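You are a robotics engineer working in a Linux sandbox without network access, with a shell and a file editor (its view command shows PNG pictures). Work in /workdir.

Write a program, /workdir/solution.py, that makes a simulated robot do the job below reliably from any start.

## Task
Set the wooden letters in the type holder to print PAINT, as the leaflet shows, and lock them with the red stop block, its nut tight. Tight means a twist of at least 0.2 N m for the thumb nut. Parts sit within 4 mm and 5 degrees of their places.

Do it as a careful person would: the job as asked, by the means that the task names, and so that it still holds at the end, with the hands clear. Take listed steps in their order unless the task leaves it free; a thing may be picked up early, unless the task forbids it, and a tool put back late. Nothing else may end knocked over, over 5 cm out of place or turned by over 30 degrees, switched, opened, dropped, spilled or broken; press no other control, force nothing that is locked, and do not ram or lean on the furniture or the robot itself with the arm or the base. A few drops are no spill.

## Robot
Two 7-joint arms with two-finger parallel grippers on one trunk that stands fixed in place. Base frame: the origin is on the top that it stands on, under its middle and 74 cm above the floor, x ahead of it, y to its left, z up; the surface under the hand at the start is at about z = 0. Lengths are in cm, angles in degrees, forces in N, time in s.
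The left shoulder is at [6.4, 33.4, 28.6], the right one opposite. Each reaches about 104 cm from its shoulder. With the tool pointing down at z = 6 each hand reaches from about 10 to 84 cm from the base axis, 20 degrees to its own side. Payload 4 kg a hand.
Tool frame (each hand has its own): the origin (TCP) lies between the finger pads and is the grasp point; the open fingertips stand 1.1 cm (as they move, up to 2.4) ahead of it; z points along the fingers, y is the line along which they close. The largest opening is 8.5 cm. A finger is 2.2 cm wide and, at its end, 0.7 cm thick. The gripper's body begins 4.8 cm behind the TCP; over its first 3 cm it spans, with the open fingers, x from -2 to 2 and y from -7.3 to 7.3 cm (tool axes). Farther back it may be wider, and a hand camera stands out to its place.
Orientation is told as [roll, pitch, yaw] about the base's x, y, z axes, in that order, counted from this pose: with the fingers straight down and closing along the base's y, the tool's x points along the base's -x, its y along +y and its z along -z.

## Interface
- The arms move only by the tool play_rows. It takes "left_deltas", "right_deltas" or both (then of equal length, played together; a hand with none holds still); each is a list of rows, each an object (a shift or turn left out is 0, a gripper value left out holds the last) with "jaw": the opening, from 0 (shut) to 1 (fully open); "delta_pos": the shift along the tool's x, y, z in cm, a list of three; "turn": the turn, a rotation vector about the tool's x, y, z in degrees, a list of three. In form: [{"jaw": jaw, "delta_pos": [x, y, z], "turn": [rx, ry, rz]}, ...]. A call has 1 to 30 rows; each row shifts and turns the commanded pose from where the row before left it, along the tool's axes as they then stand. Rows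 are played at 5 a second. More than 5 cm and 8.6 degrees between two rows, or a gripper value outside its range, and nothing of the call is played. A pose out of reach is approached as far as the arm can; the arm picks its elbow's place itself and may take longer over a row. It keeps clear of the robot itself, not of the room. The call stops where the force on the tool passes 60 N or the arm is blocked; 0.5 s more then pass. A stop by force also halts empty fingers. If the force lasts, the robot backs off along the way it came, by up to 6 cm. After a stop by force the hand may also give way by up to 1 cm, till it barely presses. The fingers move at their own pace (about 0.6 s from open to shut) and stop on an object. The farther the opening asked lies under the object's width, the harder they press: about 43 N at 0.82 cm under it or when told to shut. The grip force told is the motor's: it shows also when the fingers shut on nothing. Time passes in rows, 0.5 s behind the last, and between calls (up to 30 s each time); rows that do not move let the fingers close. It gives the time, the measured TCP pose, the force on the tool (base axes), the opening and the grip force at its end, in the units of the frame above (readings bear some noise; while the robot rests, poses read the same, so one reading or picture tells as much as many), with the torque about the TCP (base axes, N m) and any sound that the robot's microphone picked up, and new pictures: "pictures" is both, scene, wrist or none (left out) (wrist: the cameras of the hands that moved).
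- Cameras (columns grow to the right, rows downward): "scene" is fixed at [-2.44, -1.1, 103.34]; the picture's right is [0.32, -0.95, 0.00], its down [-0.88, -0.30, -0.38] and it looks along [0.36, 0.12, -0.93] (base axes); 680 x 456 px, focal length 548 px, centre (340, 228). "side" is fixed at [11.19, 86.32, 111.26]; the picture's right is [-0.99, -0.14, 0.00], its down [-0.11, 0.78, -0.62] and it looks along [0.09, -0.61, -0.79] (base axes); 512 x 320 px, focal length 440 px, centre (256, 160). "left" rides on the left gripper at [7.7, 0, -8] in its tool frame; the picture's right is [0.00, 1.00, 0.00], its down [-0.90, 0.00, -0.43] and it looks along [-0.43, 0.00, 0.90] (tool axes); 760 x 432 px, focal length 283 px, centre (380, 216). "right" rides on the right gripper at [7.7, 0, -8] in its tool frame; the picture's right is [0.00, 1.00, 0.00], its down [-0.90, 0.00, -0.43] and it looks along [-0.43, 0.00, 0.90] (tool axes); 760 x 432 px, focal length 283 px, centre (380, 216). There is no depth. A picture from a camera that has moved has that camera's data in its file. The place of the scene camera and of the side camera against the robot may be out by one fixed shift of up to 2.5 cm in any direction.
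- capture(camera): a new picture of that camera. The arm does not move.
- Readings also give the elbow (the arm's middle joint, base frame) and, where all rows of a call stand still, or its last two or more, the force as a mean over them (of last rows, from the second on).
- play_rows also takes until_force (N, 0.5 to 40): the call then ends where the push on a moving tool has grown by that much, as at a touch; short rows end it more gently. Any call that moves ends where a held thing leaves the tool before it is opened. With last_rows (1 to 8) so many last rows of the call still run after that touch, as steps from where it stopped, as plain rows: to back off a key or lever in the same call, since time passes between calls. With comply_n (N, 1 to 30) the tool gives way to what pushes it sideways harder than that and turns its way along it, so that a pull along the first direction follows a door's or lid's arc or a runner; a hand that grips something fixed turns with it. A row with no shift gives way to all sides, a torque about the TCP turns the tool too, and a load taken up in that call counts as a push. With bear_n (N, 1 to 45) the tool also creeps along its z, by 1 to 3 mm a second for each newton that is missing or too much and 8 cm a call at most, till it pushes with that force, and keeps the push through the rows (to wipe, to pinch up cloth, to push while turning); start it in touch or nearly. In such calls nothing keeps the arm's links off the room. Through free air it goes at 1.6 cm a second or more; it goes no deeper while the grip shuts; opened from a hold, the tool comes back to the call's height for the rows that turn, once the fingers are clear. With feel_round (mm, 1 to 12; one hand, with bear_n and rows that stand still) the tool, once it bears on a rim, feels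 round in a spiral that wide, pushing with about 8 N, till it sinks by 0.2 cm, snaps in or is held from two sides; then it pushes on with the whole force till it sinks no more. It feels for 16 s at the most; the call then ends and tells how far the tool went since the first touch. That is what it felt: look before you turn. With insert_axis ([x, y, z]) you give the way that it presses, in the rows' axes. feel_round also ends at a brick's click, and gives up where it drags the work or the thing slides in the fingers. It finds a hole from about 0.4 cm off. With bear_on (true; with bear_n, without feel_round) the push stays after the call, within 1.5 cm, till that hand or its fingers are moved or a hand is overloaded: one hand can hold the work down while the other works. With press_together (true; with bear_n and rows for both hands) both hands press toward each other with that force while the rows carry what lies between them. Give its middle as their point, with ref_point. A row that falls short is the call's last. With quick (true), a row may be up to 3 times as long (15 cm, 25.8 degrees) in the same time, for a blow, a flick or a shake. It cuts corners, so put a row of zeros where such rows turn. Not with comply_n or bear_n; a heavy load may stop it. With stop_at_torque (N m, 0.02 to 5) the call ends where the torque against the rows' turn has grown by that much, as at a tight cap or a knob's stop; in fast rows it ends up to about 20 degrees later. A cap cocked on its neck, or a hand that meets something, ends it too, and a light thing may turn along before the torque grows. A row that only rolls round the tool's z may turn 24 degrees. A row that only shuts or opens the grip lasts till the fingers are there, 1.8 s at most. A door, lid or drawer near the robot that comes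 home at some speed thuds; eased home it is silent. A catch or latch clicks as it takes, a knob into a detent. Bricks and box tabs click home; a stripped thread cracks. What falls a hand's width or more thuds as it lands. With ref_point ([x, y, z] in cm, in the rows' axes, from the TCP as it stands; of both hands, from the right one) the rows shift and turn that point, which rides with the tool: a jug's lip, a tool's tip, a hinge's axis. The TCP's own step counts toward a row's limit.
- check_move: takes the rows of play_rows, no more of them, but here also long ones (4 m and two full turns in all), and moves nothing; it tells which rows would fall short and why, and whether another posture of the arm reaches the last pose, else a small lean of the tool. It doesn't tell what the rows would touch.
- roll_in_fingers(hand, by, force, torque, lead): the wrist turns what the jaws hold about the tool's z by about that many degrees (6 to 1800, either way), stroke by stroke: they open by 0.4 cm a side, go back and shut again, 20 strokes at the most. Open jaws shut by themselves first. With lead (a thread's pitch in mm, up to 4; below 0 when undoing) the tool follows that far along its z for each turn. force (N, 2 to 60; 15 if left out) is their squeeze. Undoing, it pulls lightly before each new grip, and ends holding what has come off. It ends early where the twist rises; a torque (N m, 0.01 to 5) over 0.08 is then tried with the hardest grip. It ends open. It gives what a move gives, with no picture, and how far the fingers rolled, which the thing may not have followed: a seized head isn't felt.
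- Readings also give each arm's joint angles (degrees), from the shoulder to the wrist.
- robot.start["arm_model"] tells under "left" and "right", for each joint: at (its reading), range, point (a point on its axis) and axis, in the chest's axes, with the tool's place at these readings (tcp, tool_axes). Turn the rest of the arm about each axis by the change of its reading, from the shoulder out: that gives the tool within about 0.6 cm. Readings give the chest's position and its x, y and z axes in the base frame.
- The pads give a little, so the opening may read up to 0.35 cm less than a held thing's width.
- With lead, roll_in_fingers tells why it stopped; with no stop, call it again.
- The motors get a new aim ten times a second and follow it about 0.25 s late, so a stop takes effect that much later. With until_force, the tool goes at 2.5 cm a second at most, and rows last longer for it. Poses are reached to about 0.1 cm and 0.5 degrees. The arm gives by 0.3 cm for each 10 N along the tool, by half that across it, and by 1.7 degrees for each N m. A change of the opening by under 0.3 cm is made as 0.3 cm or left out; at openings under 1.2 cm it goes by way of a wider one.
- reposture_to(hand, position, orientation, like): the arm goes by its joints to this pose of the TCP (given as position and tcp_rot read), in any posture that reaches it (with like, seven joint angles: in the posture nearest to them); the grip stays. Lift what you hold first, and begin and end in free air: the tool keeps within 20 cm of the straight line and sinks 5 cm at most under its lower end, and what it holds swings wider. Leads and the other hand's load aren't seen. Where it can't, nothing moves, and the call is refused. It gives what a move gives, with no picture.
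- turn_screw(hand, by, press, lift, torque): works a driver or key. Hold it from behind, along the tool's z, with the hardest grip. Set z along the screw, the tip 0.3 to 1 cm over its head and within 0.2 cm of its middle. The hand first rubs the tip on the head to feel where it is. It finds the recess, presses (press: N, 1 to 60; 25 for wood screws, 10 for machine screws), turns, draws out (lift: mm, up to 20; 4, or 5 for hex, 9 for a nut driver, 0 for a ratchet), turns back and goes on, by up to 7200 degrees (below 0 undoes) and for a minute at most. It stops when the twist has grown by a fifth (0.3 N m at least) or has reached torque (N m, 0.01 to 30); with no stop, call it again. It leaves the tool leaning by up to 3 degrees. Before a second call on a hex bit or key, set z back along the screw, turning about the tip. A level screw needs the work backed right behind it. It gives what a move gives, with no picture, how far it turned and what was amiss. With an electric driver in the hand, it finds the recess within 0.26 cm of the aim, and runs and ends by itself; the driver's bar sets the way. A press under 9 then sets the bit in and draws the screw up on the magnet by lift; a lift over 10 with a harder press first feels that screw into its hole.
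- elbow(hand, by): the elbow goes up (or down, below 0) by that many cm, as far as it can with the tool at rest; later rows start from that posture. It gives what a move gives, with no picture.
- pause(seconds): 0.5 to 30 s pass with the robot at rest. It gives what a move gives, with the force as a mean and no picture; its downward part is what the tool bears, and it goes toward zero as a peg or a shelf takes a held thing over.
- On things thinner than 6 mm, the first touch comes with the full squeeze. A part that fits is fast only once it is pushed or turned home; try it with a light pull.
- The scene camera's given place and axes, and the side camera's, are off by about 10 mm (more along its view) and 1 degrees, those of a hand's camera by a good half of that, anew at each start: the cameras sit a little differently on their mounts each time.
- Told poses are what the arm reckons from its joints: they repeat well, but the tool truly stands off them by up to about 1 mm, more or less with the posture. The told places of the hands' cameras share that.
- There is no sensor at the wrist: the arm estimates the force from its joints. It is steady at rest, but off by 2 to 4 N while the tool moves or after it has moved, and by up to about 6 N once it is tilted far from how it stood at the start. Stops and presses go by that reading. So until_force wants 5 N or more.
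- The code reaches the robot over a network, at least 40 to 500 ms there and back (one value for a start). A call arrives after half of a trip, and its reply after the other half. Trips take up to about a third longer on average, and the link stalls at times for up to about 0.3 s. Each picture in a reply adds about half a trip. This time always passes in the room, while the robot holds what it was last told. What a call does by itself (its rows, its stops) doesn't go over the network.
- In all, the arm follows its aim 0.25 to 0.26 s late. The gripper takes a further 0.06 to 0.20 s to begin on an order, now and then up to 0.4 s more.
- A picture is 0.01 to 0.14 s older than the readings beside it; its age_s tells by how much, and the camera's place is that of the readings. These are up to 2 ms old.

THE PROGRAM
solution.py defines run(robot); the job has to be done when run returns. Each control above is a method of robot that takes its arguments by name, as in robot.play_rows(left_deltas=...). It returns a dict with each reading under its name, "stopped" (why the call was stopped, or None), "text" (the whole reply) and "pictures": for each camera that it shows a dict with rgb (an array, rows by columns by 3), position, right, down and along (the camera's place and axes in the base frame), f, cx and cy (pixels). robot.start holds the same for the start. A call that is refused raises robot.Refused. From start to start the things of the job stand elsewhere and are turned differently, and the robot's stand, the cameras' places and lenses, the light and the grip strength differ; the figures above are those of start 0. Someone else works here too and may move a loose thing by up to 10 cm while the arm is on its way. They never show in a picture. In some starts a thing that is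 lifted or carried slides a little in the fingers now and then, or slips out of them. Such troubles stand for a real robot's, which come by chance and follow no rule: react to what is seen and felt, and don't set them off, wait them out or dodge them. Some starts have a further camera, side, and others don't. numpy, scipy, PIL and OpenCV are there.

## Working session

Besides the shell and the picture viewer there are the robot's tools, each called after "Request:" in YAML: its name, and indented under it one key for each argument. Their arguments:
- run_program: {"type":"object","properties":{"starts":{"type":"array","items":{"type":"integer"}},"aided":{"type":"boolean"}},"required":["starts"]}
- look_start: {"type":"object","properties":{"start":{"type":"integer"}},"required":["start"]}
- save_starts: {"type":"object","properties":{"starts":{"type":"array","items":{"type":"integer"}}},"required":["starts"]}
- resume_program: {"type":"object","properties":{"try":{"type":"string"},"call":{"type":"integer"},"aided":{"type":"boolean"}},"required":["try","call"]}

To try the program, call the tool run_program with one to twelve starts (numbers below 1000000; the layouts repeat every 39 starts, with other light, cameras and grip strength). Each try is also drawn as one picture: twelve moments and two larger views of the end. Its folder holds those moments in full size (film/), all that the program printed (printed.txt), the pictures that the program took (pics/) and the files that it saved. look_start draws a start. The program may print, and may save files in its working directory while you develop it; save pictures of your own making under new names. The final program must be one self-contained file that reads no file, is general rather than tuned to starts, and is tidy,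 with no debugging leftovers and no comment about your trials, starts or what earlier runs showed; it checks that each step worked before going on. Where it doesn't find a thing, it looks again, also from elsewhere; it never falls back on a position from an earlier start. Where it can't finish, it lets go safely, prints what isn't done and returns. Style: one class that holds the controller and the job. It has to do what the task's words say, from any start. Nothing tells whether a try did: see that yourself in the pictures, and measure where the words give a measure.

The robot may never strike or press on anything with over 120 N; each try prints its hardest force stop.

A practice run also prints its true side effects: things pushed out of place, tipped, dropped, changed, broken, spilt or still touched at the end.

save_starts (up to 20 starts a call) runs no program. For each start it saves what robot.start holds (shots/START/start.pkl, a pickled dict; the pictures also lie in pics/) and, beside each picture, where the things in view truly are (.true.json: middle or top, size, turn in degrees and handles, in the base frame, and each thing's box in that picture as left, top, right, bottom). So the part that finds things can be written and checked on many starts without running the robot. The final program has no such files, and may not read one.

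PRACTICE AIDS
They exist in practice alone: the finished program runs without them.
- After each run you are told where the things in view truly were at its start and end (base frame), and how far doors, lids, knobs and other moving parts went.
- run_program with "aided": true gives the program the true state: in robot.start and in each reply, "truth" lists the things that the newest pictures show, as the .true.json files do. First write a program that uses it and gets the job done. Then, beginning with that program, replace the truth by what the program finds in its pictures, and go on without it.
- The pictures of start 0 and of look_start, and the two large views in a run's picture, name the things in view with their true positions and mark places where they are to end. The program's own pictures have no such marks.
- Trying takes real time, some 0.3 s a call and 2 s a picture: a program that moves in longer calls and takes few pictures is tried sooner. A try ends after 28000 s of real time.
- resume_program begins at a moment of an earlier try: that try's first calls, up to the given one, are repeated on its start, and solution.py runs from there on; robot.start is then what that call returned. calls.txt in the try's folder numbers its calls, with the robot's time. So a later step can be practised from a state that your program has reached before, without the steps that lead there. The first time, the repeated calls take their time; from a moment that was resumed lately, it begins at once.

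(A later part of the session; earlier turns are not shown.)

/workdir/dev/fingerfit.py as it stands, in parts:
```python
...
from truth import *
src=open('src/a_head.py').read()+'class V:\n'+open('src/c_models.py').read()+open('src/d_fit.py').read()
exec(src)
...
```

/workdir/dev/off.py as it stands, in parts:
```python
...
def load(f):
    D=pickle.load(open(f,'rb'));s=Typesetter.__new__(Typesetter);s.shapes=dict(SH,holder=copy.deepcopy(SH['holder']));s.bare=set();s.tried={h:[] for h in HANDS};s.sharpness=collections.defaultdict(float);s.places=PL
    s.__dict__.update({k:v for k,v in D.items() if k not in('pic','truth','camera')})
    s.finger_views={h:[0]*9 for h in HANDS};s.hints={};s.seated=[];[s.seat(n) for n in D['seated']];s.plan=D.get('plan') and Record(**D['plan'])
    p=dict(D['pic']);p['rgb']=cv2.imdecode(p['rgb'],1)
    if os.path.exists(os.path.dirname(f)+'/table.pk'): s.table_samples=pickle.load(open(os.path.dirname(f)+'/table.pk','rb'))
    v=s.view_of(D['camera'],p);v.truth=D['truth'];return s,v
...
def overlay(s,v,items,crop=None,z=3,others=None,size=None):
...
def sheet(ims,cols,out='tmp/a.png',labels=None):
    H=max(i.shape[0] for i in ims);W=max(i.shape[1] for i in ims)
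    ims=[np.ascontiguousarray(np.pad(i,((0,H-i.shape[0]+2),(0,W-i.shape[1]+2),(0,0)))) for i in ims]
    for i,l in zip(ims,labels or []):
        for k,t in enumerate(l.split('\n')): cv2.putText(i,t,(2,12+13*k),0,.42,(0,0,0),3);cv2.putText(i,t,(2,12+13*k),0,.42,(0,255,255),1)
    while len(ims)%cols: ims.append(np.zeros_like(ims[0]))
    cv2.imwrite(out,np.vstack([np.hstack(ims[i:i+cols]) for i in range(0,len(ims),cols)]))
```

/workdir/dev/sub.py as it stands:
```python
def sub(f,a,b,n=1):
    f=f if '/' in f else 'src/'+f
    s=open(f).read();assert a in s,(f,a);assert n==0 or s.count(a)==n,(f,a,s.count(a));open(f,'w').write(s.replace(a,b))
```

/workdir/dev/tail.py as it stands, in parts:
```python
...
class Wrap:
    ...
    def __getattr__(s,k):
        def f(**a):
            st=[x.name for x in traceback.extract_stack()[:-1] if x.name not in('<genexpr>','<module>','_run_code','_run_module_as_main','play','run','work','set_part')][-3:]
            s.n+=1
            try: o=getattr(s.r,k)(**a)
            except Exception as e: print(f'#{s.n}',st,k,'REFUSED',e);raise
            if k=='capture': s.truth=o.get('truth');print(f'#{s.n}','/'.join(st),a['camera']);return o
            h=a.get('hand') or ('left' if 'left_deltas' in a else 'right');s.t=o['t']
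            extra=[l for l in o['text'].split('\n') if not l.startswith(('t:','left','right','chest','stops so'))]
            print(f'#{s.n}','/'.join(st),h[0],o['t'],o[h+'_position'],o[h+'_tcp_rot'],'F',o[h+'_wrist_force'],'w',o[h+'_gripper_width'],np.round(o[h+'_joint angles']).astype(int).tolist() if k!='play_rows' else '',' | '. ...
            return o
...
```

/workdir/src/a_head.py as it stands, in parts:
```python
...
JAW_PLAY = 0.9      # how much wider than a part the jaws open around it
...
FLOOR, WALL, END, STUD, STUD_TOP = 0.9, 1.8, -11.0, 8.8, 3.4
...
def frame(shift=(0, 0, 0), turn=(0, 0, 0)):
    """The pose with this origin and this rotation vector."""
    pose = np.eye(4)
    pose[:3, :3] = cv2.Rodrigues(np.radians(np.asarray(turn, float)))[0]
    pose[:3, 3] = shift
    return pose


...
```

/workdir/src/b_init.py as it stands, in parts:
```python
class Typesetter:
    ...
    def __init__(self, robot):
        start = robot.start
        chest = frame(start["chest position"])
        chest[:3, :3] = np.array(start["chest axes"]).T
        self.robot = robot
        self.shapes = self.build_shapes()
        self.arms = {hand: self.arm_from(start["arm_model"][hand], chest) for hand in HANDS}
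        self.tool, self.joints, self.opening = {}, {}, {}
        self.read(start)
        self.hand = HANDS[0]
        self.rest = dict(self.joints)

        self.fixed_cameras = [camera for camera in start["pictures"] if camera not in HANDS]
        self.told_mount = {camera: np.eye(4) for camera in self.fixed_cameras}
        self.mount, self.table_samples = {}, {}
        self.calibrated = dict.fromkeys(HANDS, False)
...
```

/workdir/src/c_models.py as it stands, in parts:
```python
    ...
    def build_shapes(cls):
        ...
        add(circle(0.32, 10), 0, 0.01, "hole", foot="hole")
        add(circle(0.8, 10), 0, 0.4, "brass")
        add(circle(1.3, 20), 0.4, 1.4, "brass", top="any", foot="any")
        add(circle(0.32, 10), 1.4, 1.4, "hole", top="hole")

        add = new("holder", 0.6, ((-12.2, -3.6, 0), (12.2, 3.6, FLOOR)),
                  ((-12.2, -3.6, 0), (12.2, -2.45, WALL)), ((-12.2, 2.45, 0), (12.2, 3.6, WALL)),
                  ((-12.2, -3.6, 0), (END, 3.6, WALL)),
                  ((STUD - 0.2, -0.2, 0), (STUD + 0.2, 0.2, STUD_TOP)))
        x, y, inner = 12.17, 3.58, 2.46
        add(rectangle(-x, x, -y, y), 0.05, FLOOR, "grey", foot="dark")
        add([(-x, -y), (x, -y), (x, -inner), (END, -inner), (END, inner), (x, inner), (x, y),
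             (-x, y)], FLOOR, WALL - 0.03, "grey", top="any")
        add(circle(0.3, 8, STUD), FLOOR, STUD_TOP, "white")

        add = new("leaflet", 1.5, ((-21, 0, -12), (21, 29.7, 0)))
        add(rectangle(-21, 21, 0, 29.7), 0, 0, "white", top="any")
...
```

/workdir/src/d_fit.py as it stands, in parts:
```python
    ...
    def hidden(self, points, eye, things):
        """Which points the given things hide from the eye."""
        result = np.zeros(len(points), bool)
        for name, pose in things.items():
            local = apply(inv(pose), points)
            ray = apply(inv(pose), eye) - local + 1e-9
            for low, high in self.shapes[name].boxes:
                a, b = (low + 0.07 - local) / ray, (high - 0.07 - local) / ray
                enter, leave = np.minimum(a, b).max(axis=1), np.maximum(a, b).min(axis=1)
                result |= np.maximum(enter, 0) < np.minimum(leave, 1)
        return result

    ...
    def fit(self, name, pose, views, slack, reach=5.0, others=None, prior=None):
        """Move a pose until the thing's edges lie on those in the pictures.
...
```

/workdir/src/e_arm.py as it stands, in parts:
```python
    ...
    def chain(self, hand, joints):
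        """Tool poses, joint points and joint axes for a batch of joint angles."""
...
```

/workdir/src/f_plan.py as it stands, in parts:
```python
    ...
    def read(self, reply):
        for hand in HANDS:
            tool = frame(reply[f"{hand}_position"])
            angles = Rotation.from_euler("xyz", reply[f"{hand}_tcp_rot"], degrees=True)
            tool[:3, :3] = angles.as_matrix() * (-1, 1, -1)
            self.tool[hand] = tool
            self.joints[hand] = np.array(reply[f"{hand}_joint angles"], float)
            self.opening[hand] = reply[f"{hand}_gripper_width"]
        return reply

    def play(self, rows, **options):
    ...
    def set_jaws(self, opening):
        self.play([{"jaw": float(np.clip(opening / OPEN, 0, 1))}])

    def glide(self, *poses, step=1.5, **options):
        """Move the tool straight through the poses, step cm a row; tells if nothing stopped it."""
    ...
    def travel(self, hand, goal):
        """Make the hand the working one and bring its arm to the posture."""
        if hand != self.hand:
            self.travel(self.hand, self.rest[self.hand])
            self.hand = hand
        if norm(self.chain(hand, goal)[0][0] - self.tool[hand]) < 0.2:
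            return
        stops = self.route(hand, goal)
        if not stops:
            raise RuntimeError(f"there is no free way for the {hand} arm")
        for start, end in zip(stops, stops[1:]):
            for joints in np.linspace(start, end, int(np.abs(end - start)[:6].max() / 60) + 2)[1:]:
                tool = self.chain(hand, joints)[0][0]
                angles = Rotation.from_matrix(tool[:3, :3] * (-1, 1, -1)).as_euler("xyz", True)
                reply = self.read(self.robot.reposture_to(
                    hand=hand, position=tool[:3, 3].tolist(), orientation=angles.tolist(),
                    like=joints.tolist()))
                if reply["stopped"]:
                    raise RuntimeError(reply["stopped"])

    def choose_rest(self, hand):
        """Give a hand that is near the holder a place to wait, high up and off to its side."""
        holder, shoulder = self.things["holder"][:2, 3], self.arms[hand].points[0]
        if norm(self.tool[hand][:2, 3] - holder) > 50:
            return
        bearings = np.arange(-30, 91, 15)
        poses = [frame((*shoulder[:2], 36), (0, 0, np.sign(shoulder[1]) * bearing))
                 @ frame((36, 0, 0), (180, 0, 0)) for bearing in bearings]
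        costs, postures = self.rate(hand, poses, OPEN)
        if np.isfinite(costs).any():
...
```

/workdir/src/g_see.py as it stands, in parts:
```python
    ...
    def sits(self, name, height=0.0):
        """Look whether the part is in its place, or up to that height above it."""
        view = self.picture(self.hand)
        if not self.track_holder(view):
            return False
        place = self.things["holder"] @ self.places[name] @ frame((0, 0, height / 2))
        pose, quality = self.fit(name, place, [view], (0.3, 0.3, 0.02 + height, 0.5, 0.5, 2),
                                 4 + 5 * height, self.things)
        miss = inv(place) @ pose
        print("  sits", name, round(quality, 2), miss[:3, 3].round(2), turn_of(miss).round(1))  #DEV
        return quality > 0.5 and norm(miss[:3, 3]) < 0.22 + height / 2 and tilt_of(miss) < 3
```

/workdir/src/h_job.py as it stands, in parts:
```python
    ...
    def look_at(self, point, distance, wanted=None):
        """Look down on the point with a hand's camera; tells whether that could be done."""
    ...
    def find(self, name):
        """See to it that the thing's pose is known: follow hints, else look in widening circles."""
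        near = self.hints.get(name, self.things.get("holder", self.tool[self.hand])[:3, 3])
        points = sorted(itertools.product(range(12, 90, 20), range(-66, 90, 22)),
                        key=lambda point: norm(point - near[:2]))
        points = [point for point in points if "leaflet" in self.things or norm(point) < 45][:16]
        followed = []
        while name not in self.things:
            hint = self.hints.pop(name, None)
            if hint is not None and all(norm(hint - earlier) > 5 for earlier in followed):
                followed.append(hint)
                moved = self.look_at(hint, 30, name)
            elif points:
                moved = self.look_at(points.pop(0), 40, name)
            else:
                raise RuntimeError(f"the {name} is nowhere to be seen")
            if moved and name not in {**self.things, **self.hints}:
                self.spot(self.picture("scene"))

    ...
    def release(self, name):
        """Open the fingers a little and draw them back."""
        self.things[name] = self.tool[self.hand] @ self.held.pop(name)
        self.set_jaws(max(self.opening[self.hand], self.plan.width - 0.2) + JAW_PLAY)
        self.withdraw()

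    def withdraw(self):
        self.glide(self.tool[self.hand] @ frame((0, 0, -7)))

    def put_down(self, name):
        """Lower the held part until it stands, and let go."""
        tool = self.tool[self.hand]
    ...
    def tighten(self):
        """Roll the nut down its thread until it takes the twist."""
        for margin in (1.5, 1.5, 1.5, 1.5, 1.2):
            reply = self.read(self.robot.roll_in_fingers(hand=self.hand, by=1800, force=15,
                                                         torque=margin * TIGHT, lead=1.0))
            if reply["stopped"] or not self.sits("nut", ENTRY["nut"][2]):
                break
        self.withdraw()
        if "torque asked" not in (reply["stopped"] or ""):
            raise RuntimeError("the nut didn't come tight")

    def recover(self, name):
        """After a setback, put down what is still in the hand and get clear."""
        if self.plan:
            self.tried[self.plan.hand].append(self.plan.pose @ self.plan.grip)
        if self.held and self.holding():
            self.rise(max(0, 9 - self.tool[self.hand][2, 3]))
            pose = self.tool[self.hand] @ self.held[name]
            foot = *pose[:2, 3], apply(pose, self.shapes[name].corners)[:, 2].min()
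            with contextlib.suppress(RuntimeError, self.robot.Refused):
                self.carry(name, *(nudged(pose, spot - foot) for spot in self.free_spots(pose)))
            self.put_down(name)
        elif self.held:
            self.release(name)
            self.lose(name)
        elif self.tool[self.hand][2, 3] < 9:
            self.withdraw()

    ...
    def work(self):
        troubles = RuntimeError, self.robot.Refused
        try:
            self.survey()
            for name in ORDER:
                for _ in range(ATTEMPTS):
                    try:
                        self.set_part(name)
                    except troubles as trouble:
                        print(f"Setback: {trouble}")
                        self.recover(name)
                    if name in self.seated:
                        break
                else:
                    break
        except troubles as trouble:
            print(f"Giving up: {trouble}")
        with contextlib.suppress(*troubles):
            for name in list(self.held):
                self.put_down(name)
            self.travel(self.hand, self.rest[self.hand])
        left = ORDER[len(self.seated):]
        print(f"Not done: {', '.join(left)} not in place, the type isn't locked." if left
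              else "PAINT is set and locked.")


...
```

```bash
cd /workdir && cat > tmp/e.py <<'E'
exec(open('dev/sub.py').read())
sub('f_plan.py','''        for start, end in zip(stops, stops[1:]):
            for joints in np.linspace(start, end, int(np.abs(end - start)[:6].max() / 60) + 2)[1:]:
                tool = self.chain(hand, joints)[0][0]
                angles = Rotation.from_matrix(tool[:3, :3] * (-1, 1, -1)).as_euler("xyz", True)
                reply = self.read(self.robot.reposture_to(
                    hand=hand, position=tool[:3, 3].tolist(), orientation=angles.tolist(),
                    like=joints.tolist()))
                if reply["stopped"]:
                    raise RuntimeError(reply["stopped"])
''','''        for start, end in zip(stops, stops[1:]):
            self.swing(start, end, int(np.abs(end - start)[:6].max() / 60) + 1)

    def swing(self, start, end, steps):
        """Turn the joints evenly to the end posture, in shorter steps if a step is refused."""
        way = np.linspace(start, end, steps + 1)
        for before, joints, tool in zip(way, way[1:], self.chain(self.hand, way[1:])[0]):
            angles = Rotation.from_matrix(tool[:3, :3] * (-1, 1, -1)).as_euler("xyz", True)
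            try:
                reply = self.robot.reposture_to(hand=self.hand, position=tool[:3, 3].tolist(),
                                                orientation=angles.tolist(), like=joints.tolist())
            except self.robot.Refused:
                if np.abs(joints - before).max() < 20:
                    raise
                self.swing(before, joints, 3)
                continue
            if self.read(reply)["stopped"]:
                raise RuntimeError(reply["stopped"])
''')
sub('h_job.py','''        for margin in (1.5, 1.5, 1.5, 1.5, 1.2):''','''        for margin in (1.5, 1.5, 1.5, 1.5, 1.25, 1.1):''')
sub('h_job.py','''                break
        self.withdraw()
        if "torque asked"''','''                break
        self.let_go()
        if "torque asked"''')
sub('h_job.py','''        """Open the fingers a little and draw them back."""
        self.things[name] = self.tool[self.hand] @ self.held.pop(name)
        self.set_jaws(max(self.opening[self.hand], self.plan.width - 0.2) + JAW_PLAY)
        self.withdraw()

    def withdraw(self):
        self.glide(self.tool[self.hand] @ frame((0, 0, -7)))
''','''        self.things[name] = self.tool[self.hand] @ self.held.pop(name)
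        self.let_go()

    def let_go(self):
        """Open the fingers a little, unless they are so, and draw them back."""
        if self.squeeze[self.hand] > 3 or self.opening[self.hand] < self.plan.width + 0.3:
            self.set_jaws(max(self.opening[self.hand], self.plan.width - 0.2) + JAW_PLAY)
        self.glide(self.tool[self.hand] @ frame((0, 0, -7)))
''')
sub('h_job.py','''        elif self.tool[self.hand][2, 3] < 9:
            self.withdraw()''','''        elif self.plan and self.tool[self.hand][2, 3] < 9:
            self.let_go()''')
sub('f_plan.py','''            self.opening[hand] = reply[f"{hand}_gripper_width"]
''','''            self.opening[hand] = reply[f"{hand}_gripper_width"]
            self.squeeze[hand] = reply[f"{hand}_grasp_force"]
''')
sub('b_init.py','self.tool, self.joints, self.opening = {}, {}, {}','self.tool, self.joints, self.opening, self.squeeze = {}, {}, {}, {}')
sub('g_see.py','''        pose, quality = self.fit(name, place, [view], (0.3, 0.3, 0.02 + height, 0.5, 0.5, 2),
                                 4 + 5 * height, self.things)
''','''        fits = [self.fit(name, place, [view], (0.3, 0.3, 0.02 + height, 0.5, 0.5, 2), reach,
                         self.things) for reach in (2, 4 + 5 * height)]
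        pose, quality = max(fits, key=lambda fit: fit[1])
''')
sub('h_job.py','''        """See to it that the thing's pose is known: follow hints, else look in widening circles."""
        near = self.hints.get(name, self.things.get("holder", self.tool[self.hand])[:3, 3])
        points = sorted(itertools.product(range(12, 90, 20), range(-66, 90, 22)),
                        key=lambda point: norm(point - near[:2]))
        points = [point for point in points if "leaflet" in self.things or norm(point) < 45][:16]
        followed = []
''','''        """See to it that the thing's pose is known.

        Follow hints; without any, look in widening circles, from high up and then from closer.
        """
        near = self.hints.get(name, self.things.get("holder", self.tool[self.hand])[:3, 3])
        looks, followed = [], []
        for distance, spacing in ((40, 21), (26, 9)):
            points = sorted(itertools.product(range(12, 90, spacing), range(-63, 90, spacing)),
                            key=lambda point: norm(point - near[:2]))
            looks += [(point, distance) for point in points
                      if "leaflet" in self.things or norm(point) < 45][:18]
''')
sub('h_job.py','''            elif points:
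                moved = self.look_at(points.pop(0), 40, name)
            else:
                raise RuntimeError(''','''            elif looks:
                moved = self.look_at(*looks.pop(0), name)
            else:
                raise LookupError(''')
sub('h_job.py','''        except troubles as trouble:
            print(f"Giving up''','''        except (LookupError, *troubles) as trouble:
            print(f"Giving up''')
E
python tmp/e.py; sed -i "s/'w',o\[h+'_gripper_width'\],/'w',o[h+'_gripper_width'],/" dev/tail.py; grep -h -o 'grasp_force[^,]*' runs/00*/printed.txt | head -3; cat > tmp/t.py <<'E'
exec(open('dev/off.py').read())
s,v=load('runs/015_start12/v134_right.pkl');s.picture=lambda h:v;print(s.sits('stop'))
P=s.things['holder']@s.places['stop'];P=s.fit('stop',P,[v],(.3,.3,.02,.5,.5,2),2,s.things)[0]
a=overlay(s,v,[('stop',P)],15,z=6)
s,v=load('runs/015_start11/v119_left.pkl');s.picture=lambda h:v;print(s.sits('N'))
P=s.things['holder']@s.places['N'];P=s.fit('N',P,[v],(.3,.3,.02,.5,.5,2),2,s.things)[0]
sheet([a,overlay(s,v,[('N',P)],15,z=6)],2)
E
python tmp/t.py
```

```text
  holder 0.85 [-0.04  0.01 -0.04] [ 0.1 -0.  -0. ]
  sits stop 0.72 [-0.09 -0.    0.  ] [-0.  0.  0.]
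True
  holder 0.95 [ 0.01  0.01 -0.01] [-0.1 -0.  -0.1]
  sits N 0.57 [ 0.03 -0.07  0.  ] [ 0.  -0.  -0.1]
True
```

View /workdir/tmp/a.png

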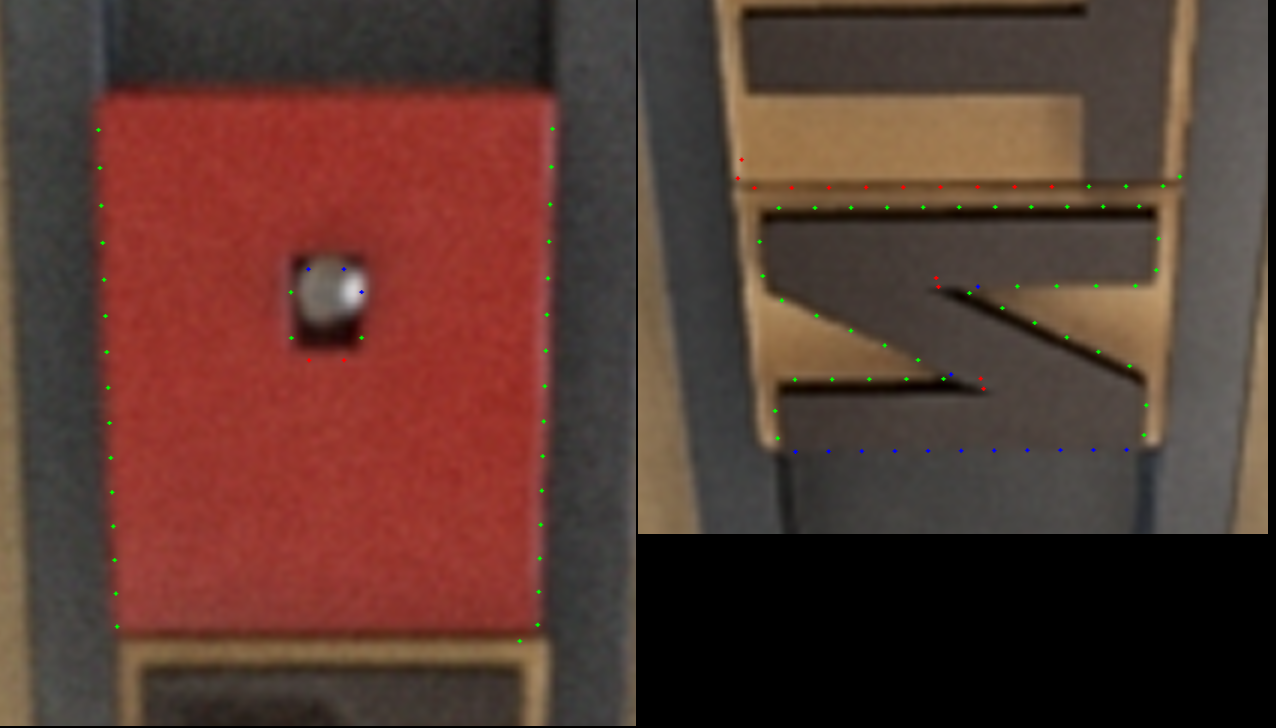

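```bash
cd /workdir && cat > tmp/e.py <<'E'
exec(open('dev/sub.py').read())
sub('h_job.py','''        self.things[name] = self.tool[self.hand] @ self.held.pop(name)
        self.let_go()

    def let_go(self):
        """Open the fingers a little, unless they are so, and draw them back."""
        if self.squeeze[self.hand] > 3 or self.opening[self.hand] < self.plan.width + 0.3:
            self.set_jaws(max(self.opening[self.hand], self.plan.width - 0.2) + JAW_PLAY)
        self.glide(self.tool[self.hand] @ frame((0, 0, -7)))
''','''        """Open the fingers a little and draw them back."""
        if name in self.held:
            self.things[name] = self.tool[self.hand] @ self.held.pop(name)
        self.set_jaws(max(self.opening[self.hand], self.plan.width - 0.2) + JAW_PLAY)
        self.withdraw()

    def withdraw(self):
        self.glide(self.tool[self.hand] @ frame((0, 0, -7)))
''')
sub('h_job.py','''        elif self.plan and self.tool[self.hand][2, 3] < 9:
            self.let_go()''','''        elif self.tool[self.hand][2, 3] < 9:
            self.withdraw()''')
sub('h_job.py','        self.let_go()\n','        self.release("nut")\n')
sub('f_plan.py','''            self.squeeze[hand] = reply[f"{hand}_grasp_force"]
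''','')
sub('b_init.py','self.tool, self.joints, self.opening, self.squeeze = {}, {}, {}, {}','self.tool, self.joints, self.opening = {}, {}, {}')
sub('d_fit.py','(low + 0.07 - local) / ray, (high - 0.07 - local) / ray','(low + 0.15 - local) / ray, (high - 0.15 - local) / ray')
sub('c_models.py','((STUD - 0.2, -0.2, 0), (STUD + 0.2, 0.2, STUD_TOP))','((STUD - 0.3, -0.3, 0), (STUD + 0.3, 0.3, STUD_TOP))')
E
python tmp/e.py; python tmp/t.py; dev/build.sh dev
```

```text
  holder 0.85 [-0.04  0.01 -0.04] [ 0.1 -0.  -0. ]
  sits stop 0.72 [-0.09 -0.    0.  ] [-0.  0.  0.]
True
  holder 0.95 [ 0.01  0.01 -0.01] [-0.1 -0.  -0.1]
  sits N 0.57 [ 0.03 -0.07  0.  ] [ 0.  -0.  -0.1]
True
1425 solution.py
```

Request:
run_program:
  starts: [17,18,19,20,21,22,23,24,25,26,27]
  aided: true

```text
start 17: the program ran to its end; ended at 619 s after 156 calls; force stops 0; side effects: none; picture: runs/017_start17/film.png
truly, at the start (base frame, cm): type holder middle [36.4, -0.3, 1.7], turned -86.0 degrees; letter t block middle [38.2, 43.2, 1.2], turned -95.0 degrees; letter n block middle [46.0, 39.8, 1.2], turned 46.0 degrees; letter i block middle [43.9, 18.5, 1.8], turned 171.0 degrees; letter a block middle [56.2, 28.4, 1.2], turned -128.0 degrees; letter p block middle [21.9, 11.7, 1.2], turned -11.0 degrees; stop block middle [25.3, 0.6, 0.9], turned 55.0 degrees; thumb nut middle [45.4, -15.8, 0.7], turned 85.0 degrees; letter e block middle [39.4, 28.1, 1.8], turned -93.0 degrees; poster type leaflet middle [59.5, -0.8, 13.3], turned -94.0 degrees; letter board middle [35.0, 26.5, 0.3], turned -90.0 degrees; letter l block middle [30.5, 23.9, 1.8], turned -92.0 degrees; purple painting shirt middle [37.0, 69.1, 0.6], its own corners (two of the hem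, then the upper outer ends) [[20.3, 46.0, 0.8], [53.6, 46.0, 0.3], [62.2, 80.5, 0.3], [11.8, 80.5, 0.8]], the middle of its top edge [37.0, 89.4, 0.6], 100% lying open; orange painting shirt middle [33.0, 69.1, 0.2], its own corners (two of the hem, then the upper outer ends) [[16.3, 46.0, 0.2], [49.7, 46.0, 0.2], [58.2, 80.6, 0.2], [7.8, 80.6, 0.3]], the middle of its top edge [33.0, 89.4, 0.2], 100% lying open; stop block board middle [33.3, -29.2, 0.3], turned -109.0 degrees
truly, at the end (base frame, cm): type holder middle [36.4, -0.3, 1.7], turned -86.0 degrees; letter t block middle [35.8, 9.0, 2.1], turned -86.0 degrees; letter n block middle [36.1, 5.5, 2.1], turned -86.0 degrees; letter i block middle [36.2, 2.9, 2.1], turned 94.0 degrees; letter a block middle [36.4, 0.1, 2.1], turned -86.0 degrees; letter p block middle [36.7, -3.5, 2.1], turned -86.0 degrees; stop block middle [36.9, -8.0, 1.8], turned -86.0 degrees; thumb nut middle [37.0, -9.0, 3.4], turned 97.0 degrees; purple painting shirt middle [37.0, 69.1, 0.6], its own corners (two of the hem, then the upper outer ends) [[20.3, 46.0, 0.8], [53.6, 46.0, 0.3], [62.2, 80.5, 0.3], [11.8, 80.5, 0.8]], the middle of its top edge [37.0, 89.4, 0.6], 100% lying open; orange painting shirt middle [33.0, 69.1, 0.2], its own corners (two of the hem, then the upper outer ends) [[16.3, 46.0, 0.2], [49.7, 46.0, 0.2], [58.2, 80.6, 0.2], [7.8, 80.6, 0.3]], the middle of its top edge [33.0, 89.4, 0.2], 100% lying open; letter e block middle [39.4, 28.1, 1.8], turned -93.0 degrees; stop block board middle [33.3, -29.2, 0.3], turned -109.0 degrees; pink rag middle [25.9, -74.7, 1.8], its own corners [[25.5, -78.4, 0.1], [30.3, -66.7, 0.3], [28.6, -69.4, 2.5], [19.4, -85.8, 0.1]], 29% lying open; letter board middle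 [35.0, 26.5, 0.3], turned -90.0 degrees; letter l block middle [30.5, 23.9, 1.8], turned -92.0 degrees
PAINT is set and locked. cpu 121

start 18: the program ran to its end; ended at 855 s after 218 calls; force stops 0; side effects: none; picture: runs/017_start18/film.png
truly, at the start (base frame, cm): type holder middle [35.0, -6.5, 1.7], turned -90.0 degrees; letter t block middle [40.3, 16.4, 1.8], turned 106.0 degrees; letter n block middle [13.9, 11.9, 1.2], turned -134.0 degrees; letter i block middle [58.6, 25.9, 1.2], turned 14.0 degrees; letter a block middle [20.1, 0.1, 1.2], turned -126.0 degrees; letter p block middle [42.8, 0.2, 1.2], turned -14.0 degrees; stop block middle [23.4, -11.1, 0.9], turned -137.0 degrees; thumb nut middle [42.3, -12.2, 0.7], turned 152.0 degrees; letter e block middle [39.4, 23.1, 1.8], turned -93.0 degrees; letter l block middle [30.5, 18.9, 1.8], turned -92.0 degrees; letter board middle [35.0, 21.5, 0.3], turned -90.0 degrees; poster type leaflet middle [58.0, -6.2, 13.3], turned -90.0 degrees; stop block board middle [33.2, -32.2, 0.3], turned -106.0 degrees
truly, at the end (base frame, cm): type holder middle [35.1, -5.1, 1.7], turned -89.0 degrees; letter t block middle [34.9, 4.2, 2.1], turned -89.0 degrees; letter n block middle [35.1, 0.6, 2.1], turned -89.0 degrees; letter i block middle [35.1, -2.0, 2.1], turned -89.0 degrees; letter a block middle [35.1, -4.7, 2.1], turned -89.0 degrees; letter p block middle [35.2, -8.3, 2.1], turned -89.0 degrees; stop block middle [35.2, -12.9, 1.8], turned -89.0 degrees; thumb nut middle [35.2, -13.9, 3.4], turned 176.0 degrees; purple painting shirt middle [37.0, 64.1, 0.6], its own corners (two of the hem, then the upper outer ends) [[20.3, 41.0, 0.8], [53.6, 41.0,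 0.3], [62.1, 75.5, 0.3], [11.8, 75.5, 0.8]], the middle of its top edge [37.0, 84.4, 0.6], 100% lying open; orange painting shirt middle [33.0, 64.1, 0.2], its own corners (two of the hem, then the upper outer ends) [[16.3, 41.0, 0.2], [49.6, 41.0, 0.2], [58.2, 75.6, 0.2], [7.7, 75.6, 0.3]], the middle of its top edge [33.0, 84.4, 0.2], 100% lying open; stop block board middle [33.2, -32.2, 0.3], turned -106.0 degrees; letter e block middle [39.4, 23.1, 1.8], turned -93.0 degrees
N is no longer where it was | I doesn't sit in its place | PAINT is set and locked. cpu 153

start 19: the program ran to its end; ended at 648 s after 174 calls; force stops 0; side effects: none; picture: runs/017_start19/film.png
truly, at the start (base frame, cm): type holder middle [35.0, -6.5, 1.7], turned -90.0 degrees; letter t block middle [44.8, 0.9, 1.2], turned -134.0 degrees; letter n block middle [23.8, 20.7, 1.5], turned 134.0 degrees; letter i block middle [33.2, 36.4, 1.5], turned 31.0 degrees; letter a block middle [27.7, 13.1, 1.8], turned 33.0 degrees; letter p block middle [43.2, -10.0, 1.2], turned -164.0 degrees; stop block middle [23.8, -17.2, 0.9], turned 27.0 degrees; thumb nut middle [38.3, -29.8, 1.3], turned -61.0 degrees; poster type leaflet middle [60.0, -7.7, 13.3], turned -92.0 degrees; letter e block middle [39.7, 24.5, 1.8], turned -93.0 degrees; letter l block middle [30.8, 20.3, 1.8], turned -92.0 degrees; letter board middle [35.3, 22.9, 0.3], turned -90.0 degrees; stop block board middle [34.4, -32.0, 0.3], turned -104.0 degrees
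truly, at the end (base frame, cm): type holder middle [35.0, -6.5, 1.7], turned -90.0 degrees; letter t block middle [35.0, 2.8, 2.1], turned -90.0 degrees; letter n block middle [35.0, -0.7, 2.1], turned 90.0 degrees; letter i block middle [35.0, -3.3, 2.1], turned -90.0 degrees; letter a block middle [35.1, -6.1, 2.1], turned -90.0 degrees; letter p block middle [35.0, -9.7, 2.1], turned -90.0 degrees; stop block middle [35.1, -14.3, 1.8], turned -90.0 degrees; thumb nut middle [35.0, -15.3, 3.4], turned 94.0 degrees; purple painting shirt middle [37.0, 64.1, 0.6], its own corners (two of the hem, then the upper outer ends) [[20.3, 41.0, 0.8], [53.6, 41.0, 0.3], [62.1, 75.5, 0.3], [11.8, 75.5, 0.8]], the middle of its top edge [37.0, 84.4, 0.6], 100% lying open; orange painting shirt middle [33.0, 64.1, 0.2], its own corners (two of the hem, then the upper outer ends) [[16.3, 41.0, 0.2], [49.6, 41.0, 0.2], [58.2, 75.6, 0.2], [7.7, 75.6, 0.3]], the middle of its top edge [33.0, 84.4, 0.2], 100% lying open; stop block board middle [34.4, -32.0, 0.3], turned -104.0 degrees; letter e block middle [39.7, 24.5, 1.8], turned -93.0 degrees
P is no longer where it was | PAINT is set and locked. cpu 130

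start 20: the program ran to its end; ended at 771 s after 225 calls; force stops 0; side effects: none; picture: runs/017_start20/film.png
truly, at the start (base frame, cm): type holder middle [23.7, -3.5, 1.7], turned -89.0 degrees; letter t block middle [20.6, 30.0, 1.8], turned -76.0 degrees; letter n block middle [29.0, 37.6, 1.6], turned -5.0 degrees; letter i block middle [21.0, 14.2, 1.8], turned -98.0 degrees; letter a block middle [34.2, -7.8, 1.2], turned -127.0 degrees; letter p block middle [16.2, 41.5, 1.2], turned -34.0 degrees; stop block middle [8.1, -9.9, 0.9], turned 115.0 degrees; thumb nut middle [16.1, 1.2, 0.7], turned 2.0 degrees; poster type leaflet middle [50.3, -2.6, 13.3], turned -92.0 degrees; letter e block middle [28.7, 26.3, 1.8], turned -88.0 degrees; letter board middle [24.5, 24.4, 0.3], turned -85.0 degrees; letter l block middle [20.2, 21.4, 1.8], turned -87.0 degrees; stop block board middle [23.5, -26.8, 0.3], turned -111.0 degrees
truly, at the end (base frame, cm): type holder middle [23.5, -3.5, 1.7], turned -90.0 degrees; letter t block middle [23.5, 5.8, 2.1], turned -90.0 degrees; letter n block middle [23.6, 2.2, 2.1], turned -90.0 degrees; letter i block middle [23.5, -0.4, 2.1], turned -90.0 degrees; letter a block middle [23.6, -3.1, 2.1], turned -90.0 degrees; letter p block middle [23.5, -6.7, 2.1], turned -90.0 degrees; stop block middle [23.5, -11.3, 1.8], turned -90.0 degrees; thumb nut middle [23.5, -12.3, 3.4], turned 31.0 degrees; purple painting shirt middle [27.0, 69.1, 0.6], its own corners (two of the hem, then the upper outer ends) [[10.3, 46.0, 0.8], [43.6, 46.0, 0.3], [52.2, 80.5, 0.3], [1.8, 80.5, 0.8]], the middle of its top edge [27.0, 89.4, 0.6], 100% lying open; orange painting shirt middle [23.0, 69.1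, 0.2], its own corners (two of the hem, then the upper outer ends) [[6.3, 46.0, 0.2], [39.7, 46.0, 0.2], [48.2, 80.6, 0.2], [-2.2, 80.6, 0.3]], the middle of its top edge [23.0, 89.4, 0.2], 100% lying open; letter e block middle [28.7, 26.3, 1.8], turned -88.0 degrees
Setback: stopped (left hand): the held thing left the tool;  | Setback: stopped (left hand): the held thing left the tool;  | nut didn't come tight | PAINT is set and locked. cpu 158

start 21: the program ran to its end; ended at 752 s after 214 calls; force stops 0; side effects: none; picture: runs/017_start21/film.png
truly, at the start (base frame, cm): type holder middle [50.3, 27.2, 1.7], turned -132.0 degrees; letter t block middle [76.0, 52.7, 1.8], turned 179.0 degrees; letter n block middle [42.7, 42.5, 1.2], turned -130.0 degrees; letter i block middle [85.3, 53.6, 1.2], turned 97.0 degrees; letter a block middle [55.0, 69.4, 1.2], turned -39.0 degrees; letter p block middle [64.2, 37.5, 1.8], turned 96.0 degrees; stop block middle [21.8, 31.6, 0.9], turned -91.0 degrees; thumb nut middle [31.8, 34.5, 0.7], turned -71.0 degrees; letter l block middle [63.2, 48.4, 1.8], turned -137.0 degrees; letter board middle [68.2, 47.0, 0.3], turned -135.0 degrees; letter e block middle [72.5, 45.0, 1.8], turned -138.0 degrees; stop block board middle [31.3, 10.7, 0.3], turned -156.0 degrees
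truly, at the end (base frame, cm): type holder middle [50.3, 27.1, 1.7], turned -132.0 degrees; letter t block middle [56.5, 34.0, 2.1], turned -132.0 degrees; letter n block middle [54.2, 31.4, 2.1], turned -132.0 degrees; letter i block middle [52.4, 29.5, 2.1], turned 48.0 degrees; letter a block middle [50.5, 27.4, 2.1], turned -132.0 degrees; letter p block middle [48.2, 24.7, 2.1], turned -132.0 degrees; stop block middle [45.1, 21.3, 1.8], turned -132.0 degrees; thumb nut middle [44.4, 20.6, 3.4], turned -70.0 degrees; letter l block middle [63.2, 48.4, 1.8], turned -137.0 degrees
N is no longer where it was | Setback: stopped (right hand): the arm was blocked; the comm | Setback: stopped (right hand): the arm was blocked (hand on  | Setback: stopped (right hand): the arm was blocked (hand on  | Setback: stopped (right hand): the arm was blocked (hand on  | Setback: stopped (right hand): the arm was blocked; the comm | Setback: stopped (right hand): the arm was blocked (hand on  | PAINT is set and locked. cpu 167

start 22: the simulator could not run this start; take another

start 23: the program ran to its end; ended at 832 s after 215 calls; force stops 0; side effects: none; picture: runs/017_start23/film.png
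truly, at the start (base frame, cm): type holder middle [22.4, -4.6, 1.7], turned -90.0 degrees; letter t block middle [32.1, 34.9, 1.8], turned -98.0 degrees; letter n block middle [5.7, 15.1, 1.2], turned 35.0 degrees; letter i block middle [18.0, 37.9, 1.8], turned 84.0 degrees; letter a block middle [35.2, -6.0, 1.2], turned 180.0 degrees; letter p block middle [43.4, 25.5, 1.2], turned 134.0 degrees; stop block middle [9.9, 4.1, 0.9], turned -24.0 degrees; thumb nut middle [21.6, -21.5, 1.0], turned 88.0 degrees; letter e block middle [29.4, 28.1, 1.8], turned -93.0 degrees; poster type leaflet middle [50.7, -2.9, 13.3], turned -91.0 degrees; letter board middle [25.0, 26.5, 0.3], turned -90.0 degrees; letter l block middle [20.5, 23.9, 1.8], turned -92.0 degrees; stop block board middle [27.1, -28.8, 0.3], turned -81.0 degrees
truly, at the end (base frame, cm): type holder middle [22.4, -4.6, 1.7], turned -90.0 degrees; letter t block middle [22.4, 4.7, 2.1], turned -90.0 degrees; letter n block middle [22.4, 1.1, 2.1], turned 90.0 degrees; letter i block middle [22.3, -1.5, 2.1], turned 90.0 degrees; letter a block middle [22.3, -4.2, 2.1], turned -90.0 degrees; letter p block middle [22.3, -7.8, 2.1], turned -90.0 degrees; stop block middle [22.3, -12.4, 1.8], turned -90.0 degrees; thumb nut middle [22.3, -13.4, 3.4], turned 74.0 degrees; purple painting shirt middle [27.0, 69.1, 0.6], its own corners (two of the hem, then the upper outer ends) [[10.3, 46.0, 0.8], [43.6, 46.0, 0.3], [52.1, 80.5, 0.3], [1.8, 80.5, 0.8]], the middle of its top edge [27.0, 89.4, 0.6], 100% lying open; letter e block middle [29.4, 28.1, 1.8], turned -93.0 degrees; orange painting shirt middle [23.0, 69.1, 0.2], its own corners (two of the hem, then the upper outer ends) [[6.3, 46.0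, 0.2], [39.6, 46.0, 0.2], [48.2, 80.6, 0.2], [-2.3, 80.6, 0.3]], the middle of its top edge [23.0, 89.4, 0.2], 100% lying open; stop block board middle [27.1, -28.8, 0.3], turned -81.0 degrees; letter board middle [25.0, 26.5, 0.3], turned -90.0 degrees
stop is no longer where it was | PAINT is set and locked. cpu 167

start 24: the program ran to its end; ended at 688 s after 221 calls; force stops 0; side effects: none; picture: runs/017_start24/film.png
truly, at the start (base frame, cm): type holder middle [33.8, -18.5, 1.7], turned -81.0 degrees; letter t block middle [14.7, 26.8, 1.2], turned 29.0 degrees; letter n block middle [19.1, 3.0, 1.2], turned 170.0 degrees; letter i block middle [31.4, 3.6, 1.8], turned 144.0 degrees; letter a block middle [30.7, 27.8, 1.2], turned 172.0 degrees; letter p block middle [30.8, 14.6, 1.8], turned 55.0 degrees; stop block middle [29.9, -36.1, 1.4], turned 13.0 degrees; thumb nut middle [46.2, -54.7, 0.7], turned -174.0 degrees; letter e block middle [39.4, 13.1, 1.8], turned -93.0 degrees; letter board middle [35.0, 11.5, 0.3], turned -90.0 degrees; letter l block middle [30.5, 8.9, 1.8], turned -92.0 degrees; poster type leaflet middle [57.5, -14.8, 13.3], turned -93.0 degrees; stop block board middle [35.5, -41.6, 0.3], turned -90.0 degrees
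truly, at the end (base frame, cm): type holder middle [33.7, -18.3, 1.7], turned -81.0 degrees; letter t block middle [32.3, -9.1, 2.1], turned -81.0 degrees; letter n block middle [32.8, -12.6, 2.1], turned 99.0 degrees; letter i block middle [33.2, -15.1, 2.1], turned 99.0 degrees; letter a block middle [33.7, -17.9, 2.1], turned -81.0 degrees; letter p block middle [34.3, -21.4, 2.1], turned -81.0 degrees; stop block middle [35.0, -26.0, 1.8], turned -81.0 degrees; thumb nut middle [35.1, -26.9, 3.4], turned -77.0 degrees; purple painting shirt middle [37.0, 54.1, 0.6], its own corners (two of the hem, then the upper outer ends) [[20.3, 31.0, 0.8], [53.6, 31.0, 0.3], [62.1, 65.5, 0.3], [11.8, 65.5, 0.8]], the middle of its top edge [37.0, 74.4, 0.6], 100% lying open; orange painting shirt middle [33.0, 54.1, 0.2], its own corners (two of the hem, then the upper outer ends) [[16.3, 31.0, 0.2], [49.7, 31.0, 0.2], [58.2, 65.6, 0.2], [7.7, 65.6, 0.3]], the middle of its top edge [33.0, 74.4, 0.2], 100% lying open; stop block board middle [35.5, -41.6, 0.3], turned -90.0 degrees
fingers met something above the T | fingers met something above the T | fingers met something above the T | N is no longer where it was | PAINT is set and locked. cpu 148

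start 25: the simulator could not run this start; take another

start 26: the program ran to its end; ended at 665 s after 170 calls; force stops 0; side effects: none; picture: runs/017_start26/film.png
truly, at the start (base frame, cm): type holder middle [31.2, -8.4, 1.7], turned -87.0 degrees; letter t block middle [3.9, 22.9, 1.2], turned 108.0 degrees; letter n block middle [30.7, 33.8, 1.6], turned 15.0 degrees; letter i block middle [14.1, 6.8, 1.2], turned 53.0 degrees; letter a block middle [49.6, 33.8, 1.2], turned -100.0 degrees; letter p block middle [49.0, 25.7, 1.2], turned -90.0 degrees; stop block middle [41.1, -47.0, 0.9], turned 127.0 degrees; thumb nut middle [40.0, -32.0, 0.7], turned -36.0 degrees; poster type leaflet middle [54.5, -6.5, 13.3], turned -90.0 degrees; letter e block middle [34.4, 23.1, 1.8], turned -93.0 degrees; letter board middle [30.0, 21.5, 0.3], turned -90.0 degrees; letter l block middle [25.5, 18.9, 1.8], turned -92.0 degrees; stop block board middle [29.2, -34.5, 0.3], turned -81.0 degrees
truly, at the end (base frame, cm): type holder middle [31.1, -8.5, 1.7], turned -87.0 degrees; letter t block middle [30.7, 0.8, 2.1], turned -87.0 degrees; letter n block middle [30.8, -2.7, 2.1], turned -87.0 degrees; letter i block middle [31.0, -5.3, 2.1], turned 93.0 degrees; letter a block middle [31.2, -8.1, 2.1], turned -87.0 degrees; letter p block middle [31.3, -11.7, 2.1], turned -87.0 degrees; stop block middle [31.5, -16.3, 1.8], turned -87.0 degrees; thumb nut middle [31.6, -17.3, 3.4], turned 4.0 degrees; purple painting shirt middle [32.0, 64.1, 0.6], its own corners (two of the hem, then the upper outer ends) [[15.3, 41.0, 0.8], [48.6, 41.0, 0.3], [57.1, 75.5, 0.3], [6.8, 75.5, 0.8]], the middle of its top edge [32.0, 84.4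, 0.6], 100% lying open; orange painting shirt middle [28.0, 64.1, 0.2], its own corners (two of the hem, then the upper outer ends) [[11.3, 41.0, 0.2], [44.6, 41.0, 0.2], [53.2, 75.6, 0.2], [2.7, 75.6, 0.3]], the middle of its top edge [28.0, 84.4, 0.2], 100% lying open; stop block board middle [29.2, -34.5, 0.3], turned -81.0 degrees; letter e block middle [34.4, 23.1, 1.8], turned -93.0 degrees
PAINT is set and locked. cpu 124

start 27: the program ran to its end; ended at 3117 s after 982 calls; force stops 0; side effects: none; picture: runs/017_start27/film.png
truly, at the start (base frame, cm): type holder middle [28.1, -4.9, 1.7], turned -88.0 degrees; letter t block middle [18.2, 11.5, 1.5], turned 127.0 degrees; letter n block middle [46.6, 28.6, 1.2], turned 67.0 degrees; letter i block middle [24.0, 36.1, 0.8], turned 121.0 degrees; letter a block middle [15.8, -9.6, 1.2], turned 144.0 degrees; letter p block middle [37.2, 9.3, 1.8], turned -153.0 degrees; stop block middle [25.8, -24.9, 1.3], turned 178.0 degrees; thumb nut middle [18.9, -21.5, 0.7], turned -28.0 degrees; poster type leaflet middle [55.0, -4.5, 13.3], turned -94.0 degrees; letter e block middle [35.0, 22.5, 1.8], turned -98.0 degrees; letter board middle [30.4, 21.3, 0.3], turned -95.0 degrees; letter l block middle [25.8, 19.0, 1.8], turned -97.0 degrees; stop block board middle [32.1, -31.9, 0.3], turned -85.0 degrees
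truly, at the end (base frame, cm): type holder middle [28.1, -4.9, 1.7], turned -88.0 degrees; letter t block middle [27.8, 4.4, 2.1], turned -88.0 degrees; letter n block middle [27.9, 0.8, 2.1], turned 92.0 degrees; letter i block middle [28.0, -1.8, 2.1], turned -88.0 degrees; letter a block middle [28.2, -4.5, 2.1], turned -88.0 degrees; letter p block middle [28.3, -8.1, 2.1], turned -88.0 degrees; stop block middle [28.5, -12.7, 1.8], turned -88.0 degrees; thumb nut middle [15.7, -6.1, 1.3], turned -38.0 degrees; purple painting shirt middle [32.0, 64.1, 0.6], its own corners (two of the hem, then the upper outer ends) [[15.3, 41.0, 0.8], [48.6, 41.0, 0.3], [57.1, 75.5, 0.3], [6.8, 75.5, 0.8]], the middle of its top edge [32.0, 84.4, 0.6], 100% lying open; orange painting shirt middle [28.0, 64.1, 0.2], its own corners (two of the hem, then the upper outer ends) [[11.3, 41.0, 0.2], [44.6, 41.0, 0.2], [53.2, 75.6, 0.2], [2.7, 75.6, 0.3]], the middle of its top edge [28.0, 84.4, 0.2], 100% lying open; stop block board middle [32.1, -31.9, 0.3], turned -85.0 degrees; letter e block middle [35.0, 22.5, 1.8], turned -98.0 degrees
nut isn't properly in the fingers | nut isn't properly in the fingers | nut could not be approached | nut could not be approached | Giving up: the nut is nowhere to be seen | Not done: nut not in place, the type isn't locked. cpu 1125
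```

```bash
cd /workdir; grep -n -B4 'Setback' runs/017_start21/log.txt | sed -E 's/ +/ /g;s/, /,/g' | cut -c1-250
```

```text
52-#31 straddle/set_jaws l 77.4 [42.68,42.39,12.14] [-0.4,0.1,-129.8] F [0.7,-0.7,0.7] w 5.69 
53-#32 straddle/glide l 79.3 [42.81,42.43,6.41] [0.0,-0.1,-129.8] F [0.5,-0.6,1.2] w 5.69 
54-#33 straddle/picture left
55- close N 0.02 [42.7 42.41 -0.06] 0.0 [ 0.01 -0.01 -0.04] [-0.2 0.2 -0.1]
56:Setback: the N is no longer where it was
--
202- sits P 0.86 [-0.03 0.03 0. ] [ 0. -0. 0.4]
203- plan stop 0.5 s ('right',845,np.float64(4.800000000000001),False)
204-#134 travel/travel/swing l 366.7 [37.17,50.99,36.04] [0.1,0.1,-149.7] F [2.9,-1.1,0.1] w 5.69 [-26,6,4,90,-1,84,1] 
205-#135 approach/travel/swing r 369.8 [31.69,-21.01,38.37] [-1.3,-3.9,42.0] F [2.8,-1.1,0.3] w 8.53 [-73,-28,-58,98,-26,94,-123] the right wrist leant on something,up to 47 N | hardest press of base,trunk or arm so far: 35 N | stopped (right hand): 
206:Setback: stopped (right hand): the arm was blocked; the commanded pose is now the measured one
207- plan stop 0.5 s ('right',805,np.float64(4.800000000000001),False)
208-#136 approach/travel/swing r 372.1 [31.4,-20.71,38.34] [-0.6,-3.7,43.0] F [3.1,0.0,0.7] w 8.53 [-72,-26,-58,98,-25,94,-124] the right wrist leant on something,up to 69 N | hardest press of base,trunk or arm so far: 64 N | stopped (right hand): th
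209:Setback: stopped (right hand): the arm was blocked (hand on something outside); the commanded pose is now the measured one
210- plan stop 0.5 s ('right',830,np.float64(4.800000000000001),False)
211-#137 approach/travel/swing r 374.8 [30.94,-20.41,38.3] [-0.1,-4.2,46.0] F [0.8,-1.0,1.3] w 8.53 [-69,-26,-57,98,-25,93,-122] the right wrist leant on something,up to 60 N | hardest press of base,trunk or arm so far: 64 N | stopped (right hand): t
212:Setback: stopped (right hand): the arm was blocked (hand on something outside); the commanded pose is now the measured one
213- plan stop 0.3 s ('right',951,np.float64(4.800000000000001),False)
214-#138 approach/travel/swing r 376.8 [30.35,-20.19,38.26] [1.0,-3.9,47.4] F [2.9,-0.3,0.5] w 8.53 [-67,-24,-57,99,-24,93,-123] the right wrist leant on something,up to 81 N | hardest press of base,trunk or arm so far: 73 N | stopped (right hand): t
215:Setback: stopped (right hand): the arm was blocked (hand on something outside); the commanded pose is now the measured one
216- plan stop 0.4 s ('right',973,np.float64(4.800000000000001),False)
217-#139 approach/travel/swing r 379.4 [30.0,-20.02,38.25] [1.5,-4.4,50.4] F [4.4,-0.1,0.0] w 8.53 [-65,-23,-56,99,-24,93,-120] the right wrist leant on something,up to 58 N | hardest press of base,trunk or arm so far: 73 N | stopped (right hand): th
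218:Setback: stopped (right hand): the arm was blocked; the commanded pose is now the measured one
219- plan stop 0.5 s ('right',1096,np.float64(4.800000000000001),False)
220-#140 approach/travel/swing r 383.4 [29.53,-19.55,38.24] [2.5,-4.6,51.8] F [2.0,-2.8,-0.3] w 8.53 [-62,-22,-56,99,-23,93,-121] the right wrist leant on something,up to 61 N | hardest press of base,trunk or arm so far: 73 N | stopped (right hand): 
221:Setback: stopped (right hand): the arm was blocked (hand on something outside); the commanded pose is now the measured one
```

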